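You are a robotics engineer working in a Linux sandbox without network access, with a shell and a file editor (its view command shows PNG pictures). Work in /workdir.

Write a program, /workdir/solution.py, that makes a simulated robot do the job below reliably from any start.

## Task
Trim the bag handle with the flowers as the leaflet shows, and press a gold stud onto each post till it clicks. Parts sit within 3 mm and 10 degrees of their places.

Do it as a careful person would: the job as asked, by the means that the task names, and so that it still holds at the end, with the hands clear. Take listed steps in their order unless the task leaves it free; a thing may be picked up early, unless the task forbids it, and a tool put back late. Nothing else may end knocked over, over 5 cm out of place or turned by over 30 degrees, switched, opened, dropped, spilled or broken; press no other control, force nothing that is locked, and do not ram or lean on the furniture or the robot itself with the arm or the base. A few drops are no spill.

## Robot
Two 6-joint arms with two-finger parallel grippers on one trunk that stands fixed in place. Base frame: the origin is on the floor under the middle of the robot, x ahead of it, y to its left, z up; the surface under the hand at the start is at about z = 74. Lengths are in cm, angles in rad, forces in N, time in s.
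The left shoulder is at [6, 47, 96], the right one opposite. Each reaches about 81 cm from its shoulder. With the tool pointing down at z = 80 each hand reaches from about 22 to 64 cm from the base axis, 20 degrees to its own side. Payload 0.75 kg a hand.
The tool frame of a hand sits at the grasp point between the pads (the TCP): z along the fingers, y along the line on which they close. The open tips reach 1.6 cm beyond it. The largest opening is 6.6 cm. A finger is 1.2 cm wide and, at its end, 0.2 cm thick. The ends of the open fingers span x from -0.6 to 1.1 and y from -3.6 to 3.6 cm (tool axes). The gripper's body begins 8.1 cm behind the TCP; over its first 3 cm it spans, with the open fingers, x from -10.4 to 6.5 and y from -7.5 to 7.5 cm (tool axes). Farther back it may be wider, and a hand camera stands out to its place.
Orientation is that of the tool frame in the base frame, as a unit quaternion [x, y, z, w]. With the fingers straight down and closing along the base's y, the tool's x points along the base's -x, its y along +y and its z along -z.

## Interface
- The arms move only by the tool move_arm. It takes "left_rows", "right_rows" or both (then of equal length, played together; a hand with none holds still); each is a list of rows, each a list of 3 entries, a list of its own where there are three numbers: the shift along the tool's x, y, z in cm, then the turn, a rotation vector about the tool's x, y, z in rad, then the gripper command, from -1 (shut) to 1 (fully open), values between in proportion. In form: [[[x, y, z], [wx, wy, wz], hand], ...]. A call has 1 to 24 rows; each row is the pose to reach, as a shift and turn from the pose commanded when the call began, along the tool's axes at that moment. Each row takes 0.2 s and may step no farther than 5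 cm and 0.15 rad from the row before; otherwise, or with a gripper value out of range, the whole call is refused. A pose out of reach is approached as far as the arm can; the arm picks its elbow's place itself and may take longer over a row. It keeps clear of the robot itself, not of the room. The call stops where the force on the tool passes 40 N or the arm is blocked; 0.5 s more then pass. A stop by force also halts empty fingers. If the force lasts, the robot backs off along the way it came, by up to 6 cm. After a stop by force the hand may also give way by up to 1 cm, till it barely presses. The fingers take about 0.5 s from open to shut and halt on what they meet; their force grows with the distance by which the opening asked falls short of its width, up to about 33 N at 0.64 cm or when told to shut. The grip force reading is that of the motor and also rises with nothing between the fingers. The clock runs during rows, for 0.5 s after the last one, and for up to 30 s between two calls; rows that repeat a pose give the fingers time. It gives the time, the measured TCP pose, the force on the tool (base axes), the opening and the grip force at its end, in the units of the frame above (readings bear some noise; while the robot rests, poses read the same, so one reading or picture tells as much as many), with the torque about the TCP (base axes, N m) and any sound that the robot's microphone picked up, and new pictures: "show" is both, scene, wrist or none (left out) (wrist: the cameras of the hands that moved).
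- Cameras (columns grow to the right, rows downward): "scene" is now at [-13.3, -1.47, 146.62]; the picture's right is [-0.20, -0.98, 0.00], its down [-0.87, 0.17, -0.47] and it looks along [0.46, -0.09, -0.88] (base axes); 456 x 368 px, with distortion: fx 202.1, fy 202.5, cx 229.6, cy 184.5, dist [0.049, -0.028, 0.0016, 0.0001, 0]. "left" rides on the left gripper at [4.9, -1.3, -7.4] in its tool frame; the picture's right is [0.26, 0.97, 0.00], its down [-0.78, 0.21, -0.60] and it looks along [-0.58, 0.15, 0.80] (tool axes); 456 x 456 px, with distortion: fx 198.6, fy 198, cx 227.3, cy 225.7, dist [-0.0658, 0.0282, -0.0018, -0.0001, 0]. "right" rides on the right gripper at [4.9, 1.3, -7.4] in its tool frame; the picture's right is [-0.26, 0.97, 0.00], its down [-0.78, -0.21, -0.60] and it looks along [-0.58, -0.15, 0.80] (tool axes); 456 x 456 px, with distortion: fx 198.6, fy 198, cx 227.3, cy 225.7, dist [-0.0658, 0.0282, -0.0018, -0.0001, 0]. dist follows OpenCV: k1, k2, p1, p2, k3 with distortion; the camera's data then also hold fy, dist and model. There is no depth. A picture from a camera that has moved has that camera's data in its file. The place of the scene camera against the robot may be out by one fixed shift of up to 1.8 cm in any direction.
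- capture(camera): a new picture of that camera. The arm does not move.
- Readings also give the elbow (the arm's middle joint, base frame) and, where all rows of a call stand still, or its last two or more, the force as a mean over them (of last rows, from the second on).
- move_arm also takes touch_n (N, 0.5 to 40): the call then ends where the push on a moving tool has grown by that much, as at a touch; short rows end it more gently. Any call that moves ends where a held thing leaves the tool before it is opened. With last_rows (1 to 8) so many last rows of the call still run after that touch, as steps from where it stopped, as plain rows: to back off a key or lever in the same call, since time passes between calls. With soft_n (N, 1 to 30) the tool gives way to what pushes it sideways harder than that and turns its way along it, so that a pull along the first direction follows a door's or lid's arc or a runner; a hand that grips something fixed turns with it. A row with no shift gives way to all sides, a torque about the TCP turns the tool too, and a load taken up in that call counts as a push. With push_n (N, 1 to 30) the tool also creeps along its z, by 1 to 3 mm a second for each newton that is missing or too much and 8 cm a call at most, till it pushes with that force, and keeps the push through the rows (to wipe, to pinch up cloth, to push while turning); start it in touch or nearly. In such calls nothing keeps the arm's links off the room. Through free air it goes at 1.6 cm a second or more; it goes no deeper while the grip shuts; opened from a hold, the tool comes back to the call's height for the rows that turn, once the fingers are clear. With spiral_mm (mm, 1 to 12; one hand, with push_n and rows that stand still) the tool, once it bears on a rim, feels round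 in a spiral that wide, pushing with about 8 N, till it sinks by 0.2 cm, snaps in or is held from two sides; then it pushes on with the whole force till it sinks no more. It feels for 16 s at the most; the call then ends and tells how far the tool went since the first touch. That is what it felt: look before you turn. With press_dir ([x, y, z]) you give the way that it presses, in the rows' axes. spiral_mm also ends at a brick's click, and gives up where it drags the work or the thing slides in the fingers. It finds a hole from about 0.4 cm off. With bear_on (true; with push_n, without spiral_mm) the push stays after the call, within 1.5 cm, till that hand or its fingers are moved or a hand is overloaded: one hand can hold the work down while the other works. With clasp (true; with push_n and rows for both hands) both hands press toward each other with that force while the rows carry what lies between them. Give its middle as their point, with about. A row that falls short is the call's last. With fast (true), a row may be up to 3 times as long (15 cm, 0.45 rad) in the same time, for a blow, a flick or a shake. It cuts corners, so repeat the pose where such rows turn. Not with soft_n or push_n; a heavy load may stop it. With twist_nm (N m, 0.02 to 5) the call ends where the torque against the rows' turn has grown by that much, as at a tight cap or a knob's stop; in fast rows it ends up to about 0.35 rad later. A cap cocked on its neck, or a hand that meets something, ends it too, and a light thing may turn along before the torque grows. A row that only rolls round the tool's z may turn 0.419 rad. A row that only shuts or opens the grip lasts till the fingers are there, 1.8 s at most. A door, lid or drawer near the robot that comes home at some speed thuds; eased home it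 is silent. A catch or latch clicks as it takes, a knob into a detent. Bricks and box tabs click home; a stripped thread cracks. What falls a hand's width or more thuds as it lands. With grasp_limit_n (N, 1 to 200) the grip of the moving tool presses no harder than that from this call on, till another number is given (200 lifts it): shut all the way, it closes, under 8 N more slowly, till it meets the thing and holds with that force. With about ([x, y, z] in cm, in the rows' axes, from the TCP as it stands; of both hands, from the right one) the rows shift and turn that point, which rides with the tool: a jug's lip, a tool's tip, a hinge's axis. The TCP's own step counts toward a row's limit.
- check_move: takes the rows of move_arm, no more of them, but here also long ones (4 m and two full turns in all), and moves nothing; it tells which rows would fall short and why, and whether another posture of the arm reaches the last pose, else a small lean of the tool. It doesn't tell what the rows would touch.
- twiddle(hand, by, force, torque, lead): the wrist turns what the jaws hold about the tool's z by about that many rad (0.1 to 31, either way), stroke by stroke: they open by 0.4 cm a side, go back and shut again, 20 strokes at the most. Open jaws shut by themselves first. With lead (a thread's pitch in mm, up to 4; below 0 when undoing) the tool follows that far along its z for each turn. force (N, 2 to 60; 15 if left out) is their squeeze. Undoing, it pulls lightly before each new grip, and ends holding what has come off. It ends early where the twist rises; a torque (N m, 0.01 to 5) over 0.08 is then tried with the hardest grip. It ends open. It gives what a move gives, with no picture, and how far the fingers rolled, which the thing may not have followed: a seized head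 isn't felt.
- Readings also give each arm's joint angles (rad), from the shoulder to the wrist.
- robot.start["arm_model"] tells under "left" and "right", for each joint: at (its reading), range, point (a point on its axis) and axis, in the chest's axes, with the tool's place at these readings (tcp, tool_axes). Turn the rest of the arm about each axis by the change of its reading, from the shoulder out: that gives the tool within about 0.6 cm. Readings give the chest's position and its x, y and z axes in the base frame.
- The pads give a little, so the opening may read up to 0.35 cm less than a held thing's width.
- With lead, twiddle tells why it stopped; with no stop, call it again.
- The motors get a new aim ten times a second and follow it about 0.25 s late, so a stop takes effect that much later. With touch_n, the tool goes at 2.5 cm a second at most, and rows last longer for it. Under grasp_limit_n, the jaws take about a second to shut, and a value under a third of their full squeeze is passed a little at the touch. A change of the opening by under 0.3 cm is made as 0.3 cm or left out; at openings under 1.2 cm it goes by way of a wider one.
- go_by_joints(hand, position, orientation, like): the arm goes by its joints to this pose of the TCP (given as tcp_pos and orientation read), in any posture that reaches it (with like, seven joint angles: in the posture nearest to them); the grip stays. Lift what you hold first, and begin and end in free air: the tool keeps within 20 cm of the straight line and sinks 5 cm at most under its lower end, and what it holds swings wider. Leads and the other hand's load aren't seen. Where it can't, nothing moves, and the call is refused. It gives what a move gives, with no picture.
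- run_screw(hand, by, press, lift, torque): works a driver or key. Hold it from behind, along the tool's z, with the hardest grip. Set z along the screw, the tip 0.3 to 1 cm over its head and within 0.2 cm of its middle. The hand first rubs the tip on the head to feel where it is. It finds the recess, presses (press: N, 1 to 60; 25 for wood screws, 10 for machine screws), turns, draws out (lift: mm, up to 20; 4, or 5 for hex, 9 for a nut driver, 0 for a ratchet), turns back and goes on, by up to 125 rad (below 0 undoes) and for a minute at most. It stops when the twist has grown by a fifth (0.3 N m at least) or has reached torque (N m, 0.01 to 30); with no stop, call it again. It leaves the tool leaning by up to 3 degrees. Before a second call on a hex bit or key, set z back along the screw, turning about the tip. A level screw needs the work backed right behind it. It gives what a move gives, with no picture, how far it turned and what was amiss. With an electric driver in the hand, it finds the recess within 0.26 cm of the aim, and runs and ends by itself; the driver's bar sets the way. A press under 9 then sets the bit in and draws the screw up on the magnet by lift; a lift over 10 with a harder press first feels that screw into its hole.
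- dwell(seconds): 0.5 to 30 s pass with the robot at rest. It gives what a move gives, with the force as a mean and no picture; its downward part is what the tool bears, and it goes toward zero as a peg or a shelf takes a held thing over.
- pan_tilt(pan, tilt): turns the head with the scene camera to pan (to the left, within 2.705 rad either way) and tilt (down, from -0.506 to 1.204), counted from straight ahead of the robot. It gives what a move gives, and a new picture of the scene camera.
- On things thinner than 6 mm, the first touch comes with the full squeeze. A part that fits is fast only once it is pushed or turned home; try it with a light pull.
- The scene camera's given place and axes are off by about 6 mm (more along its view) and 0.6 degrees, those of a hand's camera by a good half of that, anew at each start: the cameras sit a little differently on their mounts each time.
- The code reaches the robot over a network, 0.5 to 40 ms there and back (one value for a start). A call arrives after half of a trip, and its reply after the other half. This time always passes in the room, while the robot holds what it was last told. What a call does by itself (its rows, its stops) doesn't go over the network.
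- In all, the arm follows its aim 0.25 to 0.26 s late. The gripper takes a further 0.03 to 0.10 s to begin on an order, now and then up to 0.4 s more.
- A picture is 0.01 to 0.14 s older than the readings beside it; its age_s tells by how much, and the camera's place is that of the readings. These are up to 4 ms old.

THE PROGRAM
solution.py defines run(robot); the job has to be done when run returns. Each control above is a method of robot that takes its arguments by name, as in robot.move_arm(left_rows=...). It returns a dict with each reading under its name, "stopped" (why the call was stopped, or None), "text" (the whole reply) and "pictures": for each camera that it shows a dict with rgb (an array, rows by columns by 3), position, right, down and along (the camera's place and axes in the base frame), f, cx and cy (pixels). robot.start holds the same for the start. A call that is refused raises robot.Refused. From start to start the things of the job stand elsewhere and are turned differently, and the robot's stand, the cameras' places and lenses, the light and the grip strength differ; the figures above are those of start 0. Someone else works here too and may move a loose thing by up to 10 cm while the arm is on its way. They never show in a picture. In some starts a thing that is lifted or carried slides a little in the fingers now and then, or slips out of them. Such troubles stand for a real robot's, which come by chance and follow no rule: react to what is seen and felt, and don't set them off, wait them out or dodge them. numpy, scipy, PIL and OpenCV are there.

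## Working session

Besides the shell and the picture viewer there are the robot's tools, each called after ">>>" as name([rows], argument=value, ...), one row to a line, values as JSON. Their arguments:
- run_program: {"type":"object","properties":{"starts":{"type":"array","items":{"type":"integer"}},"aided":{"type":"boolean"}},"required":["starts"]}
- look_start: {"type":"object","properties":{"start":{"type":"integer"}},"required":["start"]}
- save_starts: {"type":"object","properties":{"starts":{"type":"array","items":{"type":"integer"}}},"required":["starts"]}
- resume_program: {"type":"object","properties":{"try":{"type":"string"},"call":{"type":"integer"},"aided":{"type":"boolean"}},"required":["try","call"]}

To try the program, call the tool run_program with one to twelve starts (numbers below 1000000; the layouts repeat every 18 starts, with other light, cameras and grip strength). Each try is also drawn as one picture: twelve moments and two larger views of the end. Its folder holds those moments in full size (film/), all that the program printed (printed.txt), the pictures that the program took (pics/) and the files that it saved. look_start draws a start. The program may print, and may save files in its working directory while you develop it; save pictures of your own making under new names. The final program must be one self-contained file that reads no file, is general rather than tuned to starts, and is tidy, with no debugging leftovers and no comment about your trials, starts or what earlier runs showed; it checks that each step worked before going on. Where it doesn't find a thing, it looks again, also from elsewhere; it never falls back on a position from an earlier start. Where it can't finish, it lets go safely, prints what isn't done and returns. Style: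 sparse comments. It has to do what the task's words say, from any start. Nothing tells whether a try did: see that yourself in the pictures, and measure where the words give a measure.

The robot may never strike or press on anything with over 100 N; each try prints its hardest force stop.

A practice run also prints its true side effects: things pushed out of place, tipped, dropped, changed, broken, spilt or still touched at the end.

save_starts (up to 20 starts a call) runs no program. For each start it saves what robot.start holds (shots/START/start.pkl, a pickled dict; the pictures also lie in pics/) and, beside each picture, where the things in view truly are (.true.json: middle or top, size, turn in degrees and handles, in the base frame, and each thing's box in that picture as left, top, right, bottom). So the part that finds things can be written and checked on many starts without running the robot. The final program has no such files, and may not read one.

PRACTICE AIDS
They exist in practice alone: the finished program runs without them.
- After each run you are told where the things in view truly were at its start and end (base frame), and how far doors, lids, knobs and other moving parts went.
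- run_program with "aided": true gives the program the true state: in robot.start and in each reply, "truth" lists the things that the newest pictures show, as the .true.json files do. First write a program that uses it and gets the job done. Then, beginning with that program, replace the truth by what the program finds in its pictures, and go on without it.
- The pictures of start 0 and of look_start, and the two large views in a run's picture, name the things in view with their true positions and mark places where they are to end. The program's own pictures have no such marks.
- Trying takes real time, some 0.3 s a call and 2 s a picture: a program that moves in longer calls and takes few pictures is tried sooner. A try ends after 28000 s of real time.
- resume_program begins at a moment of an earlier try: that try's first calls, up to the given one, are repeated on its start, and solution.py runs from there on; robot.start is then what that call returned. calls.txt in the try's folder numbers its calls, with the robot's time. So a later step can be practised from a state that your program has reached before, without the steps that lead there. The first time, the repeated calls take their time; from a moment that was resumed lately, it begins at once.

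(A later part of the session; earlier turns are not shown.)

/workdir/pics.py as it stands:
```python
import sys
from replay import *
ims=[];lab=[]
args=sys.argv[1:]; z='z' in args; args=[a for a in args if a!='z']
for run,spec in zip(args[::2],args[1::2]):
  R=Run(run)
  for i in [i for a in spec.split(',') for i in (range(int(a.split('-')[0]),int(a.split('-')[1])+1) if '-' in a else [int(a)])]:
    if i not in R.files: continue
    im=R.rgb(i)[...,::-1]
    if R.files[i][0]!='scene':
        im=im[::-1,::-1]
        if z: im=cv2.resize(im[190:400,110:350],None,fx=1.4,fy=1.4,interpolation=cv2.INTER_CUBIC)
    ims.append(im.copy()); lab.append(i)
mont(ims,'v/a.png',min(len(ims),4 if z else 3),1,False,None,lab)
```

>>> run_program(starts=[119,111,109,209,210,211,212,213], aided=true)

```text
start 119: the program ran to its end; ended at 908 s after 404 calls; force stops 0; side effects: none; picture: runs/042_start119/film.png
truly, at the start (base frame, cm): large flower middle [51.5, 34.2, 75.8], turned -44.0 degrees; large flower middle [43.8, 38.9, 75.8], turned -95.0 degrees; large flower middle [50.8, 26.2, 75.8], turned -27.0 degrees; large flower middle [42.5, 22.9, 75.8], turned -61.0 degrees; large flower middle [43.2, 30.9, 75.8], turned -78.0 degrees; small flower middle [41.8, -8.2, 75.8], turned -46.0 degrees; small flower middle [49.2, -8.0, 75.8], turned 5.0 degrees; small flower middle [38.8, -2.3, 75.8], turned -63.0 degrees; small flower middle [46.2, -2.2, 75.8], turned -12.0 degrees; small flower middle [44.9, -14.0, 75.8], turned -29.0 degrees; press stud middle [37.4, -21.6, 74.7], turned -51.0 degrees; press stud middle [41.2, 9.5, 74.7], turned 94.0 degrees; press stud middle [36.5, 11.5, 74.7], turned 151.0 degrees; press stud middle [50.5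, 9.9, 74.7], turned 139.0 degrees; large peg board middle [47.2, 30.6, 75.0], turned -95.0 degrees; small peg board middle [44.7, -6.6, 75.0], turned -63.0 degrees
truly, at the end (base frame, cm): large flower middle [59.5, 23.2, 75.8], turned -89.0 degrees; large flower middle [59.6, 17.6, 75.8], turned -153.0 degrees; large flower middle [59.5, 12.0, 75.8], turned -30.0 degrees; large flower middle [59.6, 6.4, 75.8], turned -30.0 degrees; large flower middle [59.6, 0.8, 75.8], turned -153.0 degrees; small flower middle [59.6, 23.1, 76.1], turned -18.0 degrees; small flower middle [59.7, 17.6, 76.1], turned -20.0 degrees; small flower middle [59.6, 12.0, 76.1], turned -18.0 degrees; small flower middle [59.7, 6.4, 76.1], turned -16.0 degrees; small flower middle [59.7, 0.7, 76.1], turned -18.0 degrees; press stud middle [59.6, 17.6, 76.8], turned 156.0 degrees; press stud middle [59.6, 0.8, 76.8], turned 62.0 degrees; press stud middle [59.6, 12.0, 76.8], turned 78.0 degrees; press stud middle [59.6, 23.2, 76.8], turned -153.0 degrees; press stud middle [59.6, 6.4, 76.8], turned 115.0 degrees; letter c stamp middle [47.4, -38.7, 76.0], turned -90.0 degrees
78 snag the left arm was stopped : the held thing left the tool; th
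81 not on post 3 large
91 found LARGE T(53.6 6.9 73.6 y-34 t11)
317 no click 2 34
Done: ten flowers sit in their places and five studs have clicked.
END 1 -3 0 0 -3 | 0 -2 0 2 0 | 0.8 0.8 0.8 0.8 0.8
seated 15 calls 404 cpu 119

start 111: the program ran to its end; ended at 986 s after 432 calls; force stops 0; side effects: none; picture: runs/042_start111/film.png
truly, at the start (base frame, cm): large flower middle [48.7, 36.3, 75.8], turned -37.0 degrees; large flower middle [40.6, 40.1, 75.8], turned -88.0 degrees; large flower middle [48.9, 28.3, 75.8], turned -20.0 degrees; large flower middle [41.1, 24.1, 75.8], turned -54.0 degrees; large flower middle [40.8, 32.1, 75.8], turned -71.0 degrees; small flower middle [43.3, -8.8, 75.8], turned -88.0 degrees; small flower middle [48.9, -13.6, 75.8], turned -37.0 degrees; small flower middle [44.9, -2.4, 75.8], turned -105.0 degrees; small flower middle [50.5, -7.2, 75.8], turned -54.0 degrees; small flower middle [41.6, -15.2, 75.8], turned -71.0 degrees; press stud middle [35.7, 51.8, 74.7], turned 16.0 degrees; press stud middle [34.9, 20.8, 74.7], turned 18.0 degrees; press stud middle [36.0, -24.3, 74.7], turned -42.0 degrees; press stud middle [33.7, 32.8, 74.7], turned -49.0 degrees; small peg board middle [46.5, -9.5, 75.0], turned -105.0 degrees; large peg board middle [44.8, 32.2, 75.0], turned -88.0 degrees
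truly, at the end (base frame, cm): large flower middle [59.6, 23.2, 75.8], turned -91.0 degrees; large flower middle [59.5, 17.5, 75.8], turned -147.0 degrees; large flower middle [59.4, 11.9, 75.8], turned -33.0 degrees; large flower middle [59.4, 6.3, 75.8], turned -93.0 degrees; large flower middle [59.4, 0.7, 75.8], turned -87.0 degrees; small flower middle [59.6, 23.1, 76.1], turned -19.0 degrees; small flower middle [59.6, 17.5, 76.1], turned -16.0 degrees; press stud middle [59.6, 23.2, 76.8], turned -10.0 degrees; letter c stamp middle [47.4, -38.7, 76.0], turned -90.0 degrees; large peg board middle [44.7, 32.5, 75.0], turned -88.0 degrees; letter a stamp middle [47.4, -43.9, 76.0], turned -90.0 degrees; letter m stamp middle [47.4, -49.1, 76.0], turned -90.0 degrees; letter e stamp middle [53.6, -38.7, 76.0], turned -90.0 degrees; type board middle [50.5, -46.5, 74.3], turned -90.0 degrees; heart stamp middle [53.6, -43.9, 76.0], turned -90.0 degrees; letter l stamp middle [53.6, -49.1, 76.0], turned -90.0 degrees
141 snag the small yellow flower has moved 
144 found SMALL T(48.9 -13.6 75.4 y-37 t0)
193 snag the small pink flower has moved 
196 found SMALL T(50.5 -7.3 75.4 y-54 t0)
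220 snag the small blue flower is not in the fingers 
228 found SMALL T(41.7 -14.9 75.4 y-70 t0)
297 snag the left arm was stopped : the held thing left the tool; th
304 snag a gold stud is lost from sight 
310 found STUD T(35.6 41.1 74.0 y-42 t0)
362 snag something is in the way 
Done: ten flowers sit in their places and five studs have clicked.
END -1 3 -3 -3 3 | -1 2 -1 -1 -1 | 0.8 0.8 0.8 0.8 0.8
seated 15 calls 432 cpu 137

start 109: the program ran to its end; ended at 1050 s after 452 calls; force stops 0; side effects: none; picture: runs/042_start109/film.png
truly, at the start (base frame, cm): large flower middle [35.5, 22.6, 75.8], turned -33.0 degrees; large flower middle [27.1, 25.7, 75.8], turned -84.0 degrees; large flower middle [36.4, 14.6, 75.8], turned -16.0 degrees; large flower middle [28.9, 9.8, 75.8], turned -50.0 degrees; large flower middle [28.0, 17.7, 75.8], turned -67.0 degrees; small flower middle [34.4, -28.9, 75.8], turned -76.0 degrees; small flower middle [40.8, -32.6, 75.8], turned -25.0 degrees; small flower middle [34.7, -22.4, 75.8], turned -93.0 degrees; small flower middle [41.2, -26.0, 75.8], turned -42.0 degrees; small flower middle [34.0, -35.5, 75.8], turned -59.0 degrees; press stud middle [32.6, -8.9, 74.7], turned -154.0 degrees; press stud middle [37.8, -11.6, 74.7], turned 28.0 degrees; press stud middle [24.4, -14.7, 74.7], turned 167.0 degrees; press stud middle [23.5, 2.2, 74.7], turned -49.0 degrees; press stud middle [27.5, -2.3, 74.7], turned 72.0 degrees; small peg board middle [37.6, -29.1, 75.0], turned -93.0 degrees
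truly, at the end (base frame, cm): large flower middle [49.5, 8.1, 75.8], turned -31.0 degrees; large flower middle [49.5, 2.5, 75.8], turned -150.0 degrees; large flower middle [49.4, -3.2, 75.8], turned 28.0 degrees; large flower middle [49.5, -8.7, 75.8], turned -90.0 degrees; large flower middle [49.4, -14.3, 75.8], turned -91.0 degrees; small flower middle [49.6, 8.1, 76.1], turned -18.0 degrees; small flower middle [49.5, 2.6, 76.1], turned 54.0 degrees; small flower middle [49.5, -3.2, 76.1], turned -23.0 degrees; small flower middle [49.5, -8.8, 76.1], turned -18.0 degrees; press stud middle [49.5, 8.1, 76.8], turned -146.0 degrees; press stud middle [49.4, -8.7, 76.8], turned 27.0 degrees; press stud middle [49.5, -3.1, 76.8], turned -106.0 degrees; press stud middle [49.5, 2.5, 76.8], turned 135.0 degrees; small peg board middle [37.5, -29.4, 75.0], turned -94.0 degrees; letter c stamp middle [37.4, -53.7, 76.0], turned -90.0 degrees; letter e stamp middle [43.6, -53.7, 76.0], turned -90.0 degrees
94 snag the large white flower missed its post 
101 not on post 2 large
109 found LARGE T(39.7 -3.4 74.0 y33 t0)
162 snag the large yellow flower is lost from sight 
166 found LARGE T(37.0 -5.6 74.0 y-90 t0)
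339 no click 0 34
429 no click 4 34
437 straighten small 4 8
Done: ten flowers sit in their places and five studs have clicked.
END -1 0 -2 0 -1 | 0 0 -5 0 2 | 0.8 0.8 0.8 0.8 0.8
seated 15 calls 452 cpu 136

start 209: the program ran to its end; ended at 874 s after 382 calls; force stops 0; side effects: none; picture: runs/042_start209/film.png
truly, at the start (base frame, cm): large flower middle [51.5, 34.2, 75.8], turned -44.0 degrees; large flower middle [43.8, 38.9, 75.8], turned -95.0 degrees; large flower middle [50.8, 26.3, 75.8], turned -27.0 degrees; large flower middle [42.5, 22.9, 75.8], turned -61.0 degrees; large flower middle [43.2, 30.9, 75.8], turned -78.0 degrees; small flower middle [41.8, -8.1, 75.8], turned -46.0 degrees; small flower middle [49.2, -8.0, 75.8], turned 5.0 degrees; small flower middle [38.8, -2.3, 75.8], turned -63.0 degrees; small flower middle [46.2, -2.1, 75.8], turned -12.0 degrees; small flower middle [44.9, -14.0, 75.8], turned -29.0 degrees; press stud middle [37.4, -21.5, 74.7], turned -51.0 degrees; press stud middle [41.2, 9.5, 74.7], turned 94.0 degrees; press stud middle [36.5, 11.5, 74.7], turned 151.0 degrees; press stud middle [50.5, 9.9, 74.7], turned 139.0 degrees; large peg board middle [47.2, 30.6, 75.0], turned -95.0 degrees; small peg board middle [44.7, -6.6, 75.0], turned -63.0 degrees
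truly, at the end (base frame, cm): large flower middle [59.6, 23.1, 75.8], turned -89.0 degrees; large flower middle [59.6, 17.5, 75.8], turned -152.0 degrees; large flower middle [59.6, 11.9, 75.8], turned -32.0 degrees; large flower middle [59.6, 6.3, 75.8], turned -30.0 degrees; large flower middle [59.6, 0.7, 75.8], turned -91.0 degrees; small flower middle [59.7, 23.1, 76.1], turned -20.0 degrees; small flower middle [59.6, 17.6, 76.1], turned 57.0 degrees; small flower middle [59.7, 11.9, 76.1], turned -19.0 degrees; small flower middle [59.7, 6.2, 76.1], turned -17.0 degrees; press stud middle [59.6, 17.5, 76.8], turned 165.0 degrees; press stud middle [59.6, 23.1, 76.8], turned -153.0 degrees; letter c stamp middle [47.4, -38.7, 76.0], turned -90.0 degrees; letter a stamp middle [47.4, -43.9, 76.0], turned -90.0 degrees; letter m stamp middle [47.4, -49.1, 76.0], turned -90.0 degrees; large peg board middle [47.0, 30.7, 75.0], turned -94.0 degrees; letter e stamp middle [53.6, -38.7, 76.0], turned -90.0 degrees
251 snag a gold stud is lost from sight 
263 found STUD T(64.5 46.8 74.0 y-161 t0)
Done: ten flowers sit in their places and five studs have clicked.
END 1 -2 -2 0 -1 | -2 3 -1 1 -5 | 0.8 0.8 0.8 0.8 0.8
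seated 15 calls 382 cpu 117

start 210: the program ran to its end; ended at 956 s after 417 calls; force stops 0; side effects: none; picture: runs/042_start210/film.png
truly, at the start (base frame, cm): large flower middle [42.9, 25.8, 75.8], turned -46.0 degrees; large flower middle [35.5, 30.8, 75.8], turned -97.0 degrees; large flower middle [41.9, 17.9, 75.8], turned -29.0 degrees; large flower middle [33.4, 14.9, 75.8], turned -63.0 degrees; large flower middle [34.4, 22.9, 75.8], turned -80.0 degrees; small flower middle [39.6, -12.7, 75.8], turned -83.0 degrees; small flower middle [45.6, -17.1, 75.8], turned -32.0 degrees; small flower middle [40.7, -6.2, 75.8], turned -100.0 degrees; small flower middle [46.7, -10.6, 75.8], turned -49.0 degrees; small flower middle [38.5, -19.2, 75.8], turned -66.0 degrees; press stud middle [37.9, 7.6, 74.7], turned 148.0 degrees; press stud middle [61.3, 2.7, 74.7], turned -112.0 degrees; press stud middle [37.1, 2.1, 74.7], turned -98.0 degrees; press stud middle [41.0, -26.4, 74.7], turned 19.0 degrees; press stud middle [32.1, -5.7, 74.7], turned -147.0 degrees; large peg board middle [38.4, 22.4, 75.0], turned -97.0 degrees
truly, at the end (base frame, cm): large flower middle [54.6, 13.3, 75.8], turned -33.0 degrees; large flower middle [54.6, 7.7, 75.8], turned -150.0 degrees; large flower middle [54.6, 2.1, 75.8], turned 30.0 degrees; large flower middle [54.5, -3.5, 75.8], turned -86.0 degrees; large flower middle [54.6, -9.1, 75.8], turned -149.0 degrees; small flower middle [54.7, 13.3, 76.1], turned -19.0 degrees; small flower middle [54.7, 7.8, 76.1], turned 52.0 degrees; press stud middle [54.6, 13.2, 76.8], turned -75.0 degrees; press stud middle [54.6, 7.6, 76.8], turned -128.0 degrees; letter c stamp middle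 [42.4, -48.7, 76.0], turned -90.0 degrees; large peg board middle [38.1, 22.6, 75.0], turned -97.0 degrees; letter a stamp middle [42.4, -53.9, 76.0], turned -90.0 degrees; letter e stamp middle [48.6, -48.7, 76.0], turned -90.0 degrees; heart stamp middle [48.6, -53.9, 76.0], turned -90.0 degrees; letter m stamp middle [42.4, -59.1, 76.0], turned -90.0 degrees; type board middle [45.5, -56.5, 74.3], turned -90.0 degrees
60 snag the large white flower has swung in the fingers 
67 not on post 2 large
75 found LARGE T(47.6 7.9 74.0 y43 t0)
321 no click 1 34
328 no click 1 38
402 no click 4 34
Done: ten flowers sit in their places and five studs have clicked.
END -3 0 0 4 1 | -1 -2 0 4 0 | 0.8 0.8 0.8 0.8 0.8
seated 15 calls 417 cpu 129

start 211: the program ran to its end; ended at 1145 s after 481 calls; force stops 0; side effects: none; picture: runs/042_start211/film.png
truly, at the start (base frame, cm): large flower middle [41.9, 37.2, 75.8], turned -35.0 degrees; large flower middle [33.7, 40.7, 75.8], turned -86.0 degrees; large flower middle [42.4, 29.3, 75.8], turned -18.0 degrees; large flower middle [34.7, 24.7, 75.8], turned -52.0 degrees; large flower middle [34.2, 32.7, 75.8], turned -69.0 degrees; small flower middle [34.8, -11.9, 75.8], turned -79.0 degrees; small flower middle [41.1, -15.8, 75.8], turned -28.0 degrees; small flower middle [35.4, -5.4, 75.8], turned -96.0 degrees; small flower middle [41.7, -9.3, 75.8], turned -45.0 degrees; small flower middle [34.2, -18.5, 75.8], turned -62.0 degrees; press stud middle [38.0, 12.5, 74.7], turned 100.0 degrees; press stud middle [25.9, -4.8, 74.7], turned -147.0 degrees; press stud middle [32.3, 51.8, 74.7], turned -179.0 degrees; press stud middle [36.7, 8.0, 74.7], turned -91.0 degrees; press stud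 middle [35.3, 17.5, 74.7], turned 131.0 degrees; small peg board middle [38.1, -12.2, 75.0], turned -96.0 degrees
truly, at the end (base frame, cm): large flower middle [49.6, 23.2, 75.8], turned -30.0 degrees; large flower middle [49.6, 17.6, 75.8], turned -151.0 degrees; large flower middle [49.6, 12.0, 75.8], turned -32.0 degrees; large flower middle [49.5, 6.4, 75.8], turned -91.0 degrees; large flower middle [49.5, 0.8, 75.8], turned -150.0 degrees; small flower middle [49.6, 23.2, 76.1], turned -19.0 degrees; small flower middle [49.6, 17.6, 76.1], turned 52.0 degrees; small flower middle [49.6, 11.9, 76.1], turned -80.0 degrees; small flower middle [49.6, 6.4, 76.1], turned -18.0 degrees; small flower middle [49.6, 0.8, 76.1], turned -14.0 degrees; press stud middle [49.6, 0.8, 76.8], turned -70.0 degrees; press stud middle [49.6, 23.2, 76.8], turned 107.0 degrees; press stud middle [49.6, 17.6, 76.8], turned 146.0 degrees; letter c stamp middle [37.4, -38.7, 76.0], turned -90.0 degrees; letter a stamp middle [37.4, -43.9, 76.0], turned -90.0 degrees; large peg board middle [37.9, 33.2, 75.0], turned -87.0 degrees
207 not on post 2 small
208 not on post 2 small
209 not on post 2 small
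213 found SMALL T(49.4 11.9 75.7 y-91 t0)
225 snag the small red flower is not in the fingers 
236 found SMALL T(49.4 11.8 75.7 y-86 t0)
247 snag the small red flower is not in the fingers 
250 not on post 2 small
258 found SMALL T(49.5 12.0 75.7 y-86 t0)
269 snag the small red flower is not in the fingers 
272 not on post 2 small
280 found SMALL T(49.4 12.1 75.7 y-101 t0)
303 straighten large 2 -18
313 straighten small 2 18
322 not on post 2 small
326 straighten large 2 -15
336 straighten small 2 19
348 not on post 2 small
353 straighten large 2 -10
469 not on post 2 small
470 not on post 2 small
471 not on post 2 small
472 not on post 2 small
473 not on post 2 small
474 not on post 2 small
475 not on post 2 small
476 not on post 2 small
477 not on post 2 small
478 not on post 2 small
Not done: the flowers on post 3 do not sit right.
END 0 -1 -2 -1 0 | -1 -2 10 0 4 | 0.8 0.8 0.8 0.8 0.8
seated 15 calls 481 cpu 183

start 212: the program ran to its end; ended at 936 s after 402 calls; force stops 0; side effects: none; picture: runs/042_start212/film.png
truly, at the start (base frame, cm): large flower middle [50.6, 22.6, 75.8], turned -47.0 degrees; large flower middle [43.2, 27.7, 75.8], turned -98.0 degrees; large flower middle [49.4, 14.7, 75.8], turned -30.0 degrees; large flower middle [41.0, 11.9, 75.8], turned -64.0 degrees; large flower middle [42.1, 19.8, 75.8], turned -81.0 degrees; small flower middle [42.8, -20.7, 75.8], turned -68.0 degrees; small flower middle [49.8, -23.3, 75.8], turned -17.0 degrees; small flower middle [42.2, -14.1, 75.8], turned -85.0 degrees; small flower middle [49.1, -16.7, 75.8], turned -34.0 degrees; small flower middle [43.5, -27.2, 75.8], turned -51.0 degrees; press stud middle [37.7, 34.6, 74.7], turned 67.0 degrees; press stud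 middle [38.0, -1.5, 74.7], turned -106.0 degrees; press stud middle [34.0, 24.5, 74.7], turned -36.0 degrees; press stud middle [53.7, -4.0, 74.7], turned 90.0 degrees; small peg board middle [46.1, -20.3, 75.0], turned -85.0 degrees; large peg board middle [46.0, 19.2, 75.0], turned -98.0 degrees
truly, at the end (base frame, cm): large flower middle [59.6, 13.3, 75.8], turned -32.0 degrees; large flower middle [59.6, 7.7, 75.8], turned -30.0 degrees; large flower middle [59.5, 2.1, 75.8], turned 29.0 degrees; large flower middle [59.6, -3.5, 75.8], turned -92.0 degrees; large flower middle [59.5, -9.1, 75.8], turned -147.0 degrees; small flower middle [59.7, 13.3, 76.1], turned -21.0 degrees; small flower middle [59.7, 7.8, 76.1], turned 54.0 degrees; small flower middle [59.5, 2.0, 76.1], turned -163.0 degrees; small flower middle [59.6, -3.6, 76.1], turned -91.0 degrees; press stud middle [59.6, 7.7, 76.8], turned -19.0 degrees; press stud middle [59.6, 2.1, 76.8], turned -136.0 degrees; press stud middle [59.6, 13.3, 76.8], turned 21.0 degrees; letter c stamp middle [47.4, -48.7, 76.0], turned -90.0 degrees; letter a stamp middle [47.4, -53.9, 76.0], turned -90.0 degrees; letter e stamp middle [53.6, -48.7, 76.0], turned -90.0 degrees; small peg board middle [46.1, -20.4, 75.0], turned -83.0 degrees
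314 no click 1 34
321 no click 1 38
Done: ten flowers sit in their places and five studs have clicked.
END -2 0 -1 -2 3 | -3 0 -1 -1 2 | 0.8 0.8 0.8 0.8 0.8
seated 15 calls 402 cpu 116

start 213: the program ran to its end; ended at 912 s after 418 calls; force stops 0; side effects: none; picture: runs/042_start213/film.png
truly, at the start (base frame, cm): large flower middle [43.3, 16.8, 75.8], turned -35.0 degrees; large flower middle [35.1, 20.3, 75.8], turned -86.0 degrees; large flower middle [43.9, 8.8, 75.8], turned -18.0 degrees; large flower middle [36.1, 4.3, 75.8], turned -52.0 degrees; large flower middle [35.6, 12.3, 75.8], turned -69.0 degrees; small flower middle [34.4, -21.6, 75.8], turned -81.0 degrees; small flower middle [40.6, -25.8, 75.8], turned -30.0 degrees; small flower middle [35.3, -15.1, 75.8], turned -98.0 degrees; small flower middle [41.5, -19.2, 75.8], turned -47.0 degrees; small flower middle [33.6, -28.2, 75.8], turned -64.0 degrees; press stud middle [34.7, -2.1, 74.7], turned -88.0 degrees; press stud middle [55.4, 35.7, 74.7], turned 68.0 degrees; press stud middle [42.1, -2.7, 74.7], turned -74.0 degrees; press stud middle [47.6, -13.5, 74.7], turned 82.0 degrees; large peg board middle [39.6, 12.5, 75.0], turned -86.0 degrees; small peg board middle [37.7, -22.0, 75.0], turned -98.0 degrees
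truly, at the end (base frame, cm): large flower middle [54.5, 13.3, 75.8], turned -31.0 degrees; large flower middle [54.5, 7.7, 75.8], turned -31.0 degrees; large flower middle [54.5, 2.1, 75.8], turned -30.0 degrees; large flower middle [54.5, -3.5, 75.8], turned -88.0 degrees; large flower middle [54.5, -9.1, 75.8], turned -91.0 degrees; small flower middle [54.6, 13.3, 76.1], turned -21.0 degrees; small flower middle [54.6, 7.7, 76.1], turned -21.0 degrees; small flower middle [54.5, 2.1, 76.1], turned -89.0 degrees; small flower middle [54.5, -3.6, 76.1], turned -92.0 degrees; small flower middle [54.4, -9.2, 76.1], turned -163.0 degrees; press stud middle [54.6, 2.1, 76.8], turned 173.0 degrees; press stud middle [54.5, 7.7, 76.8], turned -71.0 degrees; press stud middle [54.5, 13.3, 76.8], turned 42.0 degrees; press stud middle [54.6, -3.5, 76.8], turned -111.0 degrees; letter c stamp middle [42.4, -48.7, 76.0], turned -90.0 degrees; small peg board middle [37.6, -22.4, 75.0], turned -99.0 degrees
225 straighten large 2 -5
235 straighten small 0 -11
243 snag the left arm was stopped : the held thing left the tool; th
245 straighten small 0 -11
256 straighten large 0 10
363 no click 3 34
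Done: ten flowers sit in their places and five studs have clicked.
END -1 -1 0 2 -1 | -3 -3 1 -2 -1 | 0.8 0.8 0.8 0.8 0.8
seated 15 calls 418 cpu 134
```

```bash
cd /workdir && grep -n 'part SMALL red\|is_on_post False' runs/042_start211/trace.txt | sed 's/^[0-9]*://; s/part SMALL red//; s/  */ /g' | cut -c1-110 | awk '$1<215 || $1>465' | head -50; python3 pics.py 042_start211 207,208,209,213,322,348,469,470 z
```

```text
108 sh 0.95 [36.24 -4.01 74.41] d [ 0.59 0.25 -0.99 0.51 1.13 0.17] T(35.4 -5.4 75.4 y-96 t0)
156 sh 0.97 [36.22 -4.32 74.11] d [ 0.25 -0.02 -0.29 0.47 0.54 -0.12] T(35.5 -5.3 75.4 y-96 t0)
157 sh 0.98 [36.19 -4.39 74.76] d [-0.01 -0.07 0.64 -0.21 0.54 -0.16] T(35.5 -5.3 75.4 y-96 t0)
158 sh 0.97 [36.26 -4.42 74.9 ] d [ 0.07 0.01 0.15 -0.08 0.28 -0.39] T(35.5 -5.3 75.4 y-96 t0)
159 sh 0.97 [36.26 -4.45 75.04] d [ 0. -0.02 0.14 0.21 0.55 0.41] T(35.5 -5.3 75.4 y-96 t0)
160 sh 0.98 [36.25 -4.47 75.06] d [ 0. -0.03 0.02 0.34 -0.22 0.29] T(35.5 -5.3 75.4 y-96 t0)
162 sh 0.76 [36.27 -4.62 77.93] d [ 0.07 -0.09 0.12 0.1 -0.74 2.38] T(35.6 -5.5 78.3 y-94 t0)
163 sh 0.81 [49.18 12.72 78.51] d [ 0.01 -0.02 -0.05 -0.17 -0.03 -0.53] T(48.8 12.2 78.9 y-91 t1)
164 sh 0.79 [49.57 12.63 77.92] d [ 0. 0.03 -0. 0.38 -0.02 0.35] T(49.1 12.0 78.3 y-90 t1)
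165 sh 0.77 [49.6 12.56 77.31] d [-0.01 -0.04 0.02 -0.25 0.23 -0.07] T(49.2 12.0 77.7 y-90 t1)
166 sh 0.79 [49.54 12.67 76.45] d [-0.04 0. 0.05 0.15 0. -0.02] T(49.1 12.1 76.8 y-90 t0)
167 sh 0.72 [49.62 12.63 76.31] d [-0.03 -0.01 -0.03 -0.03 -0.15 0.13] T(49.2 12.0 76.7 y-90 t0)
169 sh 0.93 [49.59 12.59 75.31] d [ 0.1 0.17 -0.23 -0.42 0.26 0.04] T(49.4 11.9 75.7 y-91 t0)
207 sh 0.96 [49.38 12.68 75.16] d [ 0.07 0.21 -0.42 -1.58 0.24 -0.41] T(49.4 11.9 75.7 y-91 t0)
207 is_on_post False -1.3
208 sh 0.98 [49.25 12.29 75.31] d [ 0.19 0.06 -0.4 -0. 1.18 0.18] T(49.4 11.9 75.7 y-91 t0)
208 is_on_post False -1.3
209 sh 0.94 [49.33 12.87 75.22] d [-0.02 0.19 -0.38 -1.77 -0.93 -0.78] T(49.4 11.9 75.7 y-91 t0)
209 is_on_post False -1.3
210 sh 0.97 [49.36 12.7 75.22] d [ 0.07 0.19 -0.38 -1.09 0.27 -0.25] T(49.4 11.9 75.7 y-91 t0)
210 is_on_post False 0.0
211 sh 0.95 [49.24 12.3 75.26] d [ 0.21 0.06 -0.46 -0.24 1.57 -0.06] T(49.4 11.9 75.7 y-91 t0)
211 is_on_post False 0.0
469 sh 0.75 [49.5 12.75 75.27] d [ 0.06 0.2 -0.34 -1.59 1.37 0.28] T(49.6 11.9 75.7 y-80 t0)
469 is_on_post False 2.6
470 sh 0.60 [49.41 12.32 75.29] d [ 0.17 0.03 -0.4 -0.21 2.01 -0.1 ] T(49.6 11.9 75.7 y-80 t0)
470 is_on_post False 2.6
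471 sh 0.68 [49.45 12.88 75.27] d [ 0.01 0.21 -0.31 -1.83 -0.36 -0.31] T(49.6 11.9 75.7 y-80 t0)
471 is_on_post False 2.6
472 sh 0.79 [49.51 12.52 75.23] d [ 0.16 0.18 -0.41 -1.72 1.06 -0.32] T(49.6 11.9 75.7 y-80 t0)
472 is_on_post False 2.6
473 sh 0.74 [49.44 12.92 75.28] d [-0.02 0.21 -0.32 -2.65 -1.17 -1.52] T(49.6 11.9 75.7 y-80 t0)
473 is_on_post False 2.6
474 sh 0.81 [49.49 12.53 75.22] d [ 0.15 0.17 -0.41 -1.69 1.33 -0.34] T(49.6 11.9 75.7 y-80 t0)
474 is_on_post False 2.6
475 sh 0.72 [49.45 12.88 75.25] d [ 0.01 0.22 -0.34 -2.63 -0.92 -0.86] T(49.6 11.9 75.7 y-80 t0)
475 is_on_post False 2.6
476 sh 0.77 [49.5 12.54 75.23] d [ 0.15 0.17 -0.39 -1.88 1.2 0.01] T(49.6 11.9 75.7 y-80 t0)
476 is_on_post False 2.6
477 sh 0.72 [49.43 12.9 75.29] d [-0.02 0.2 -0.3 -2.78 -0.92 -1.16] T(49.6 11.9 75.7 y-80 t0)
477 is_on_post False 2.6
478 sh 0.74 [49.51 12.54 75.22] d [ 0.15 0.17 -0.4 -1.15 0.85 -0.48] T(49.6 11.9 75.7 y-80 t0)
478 is_on_post False 2.6
```

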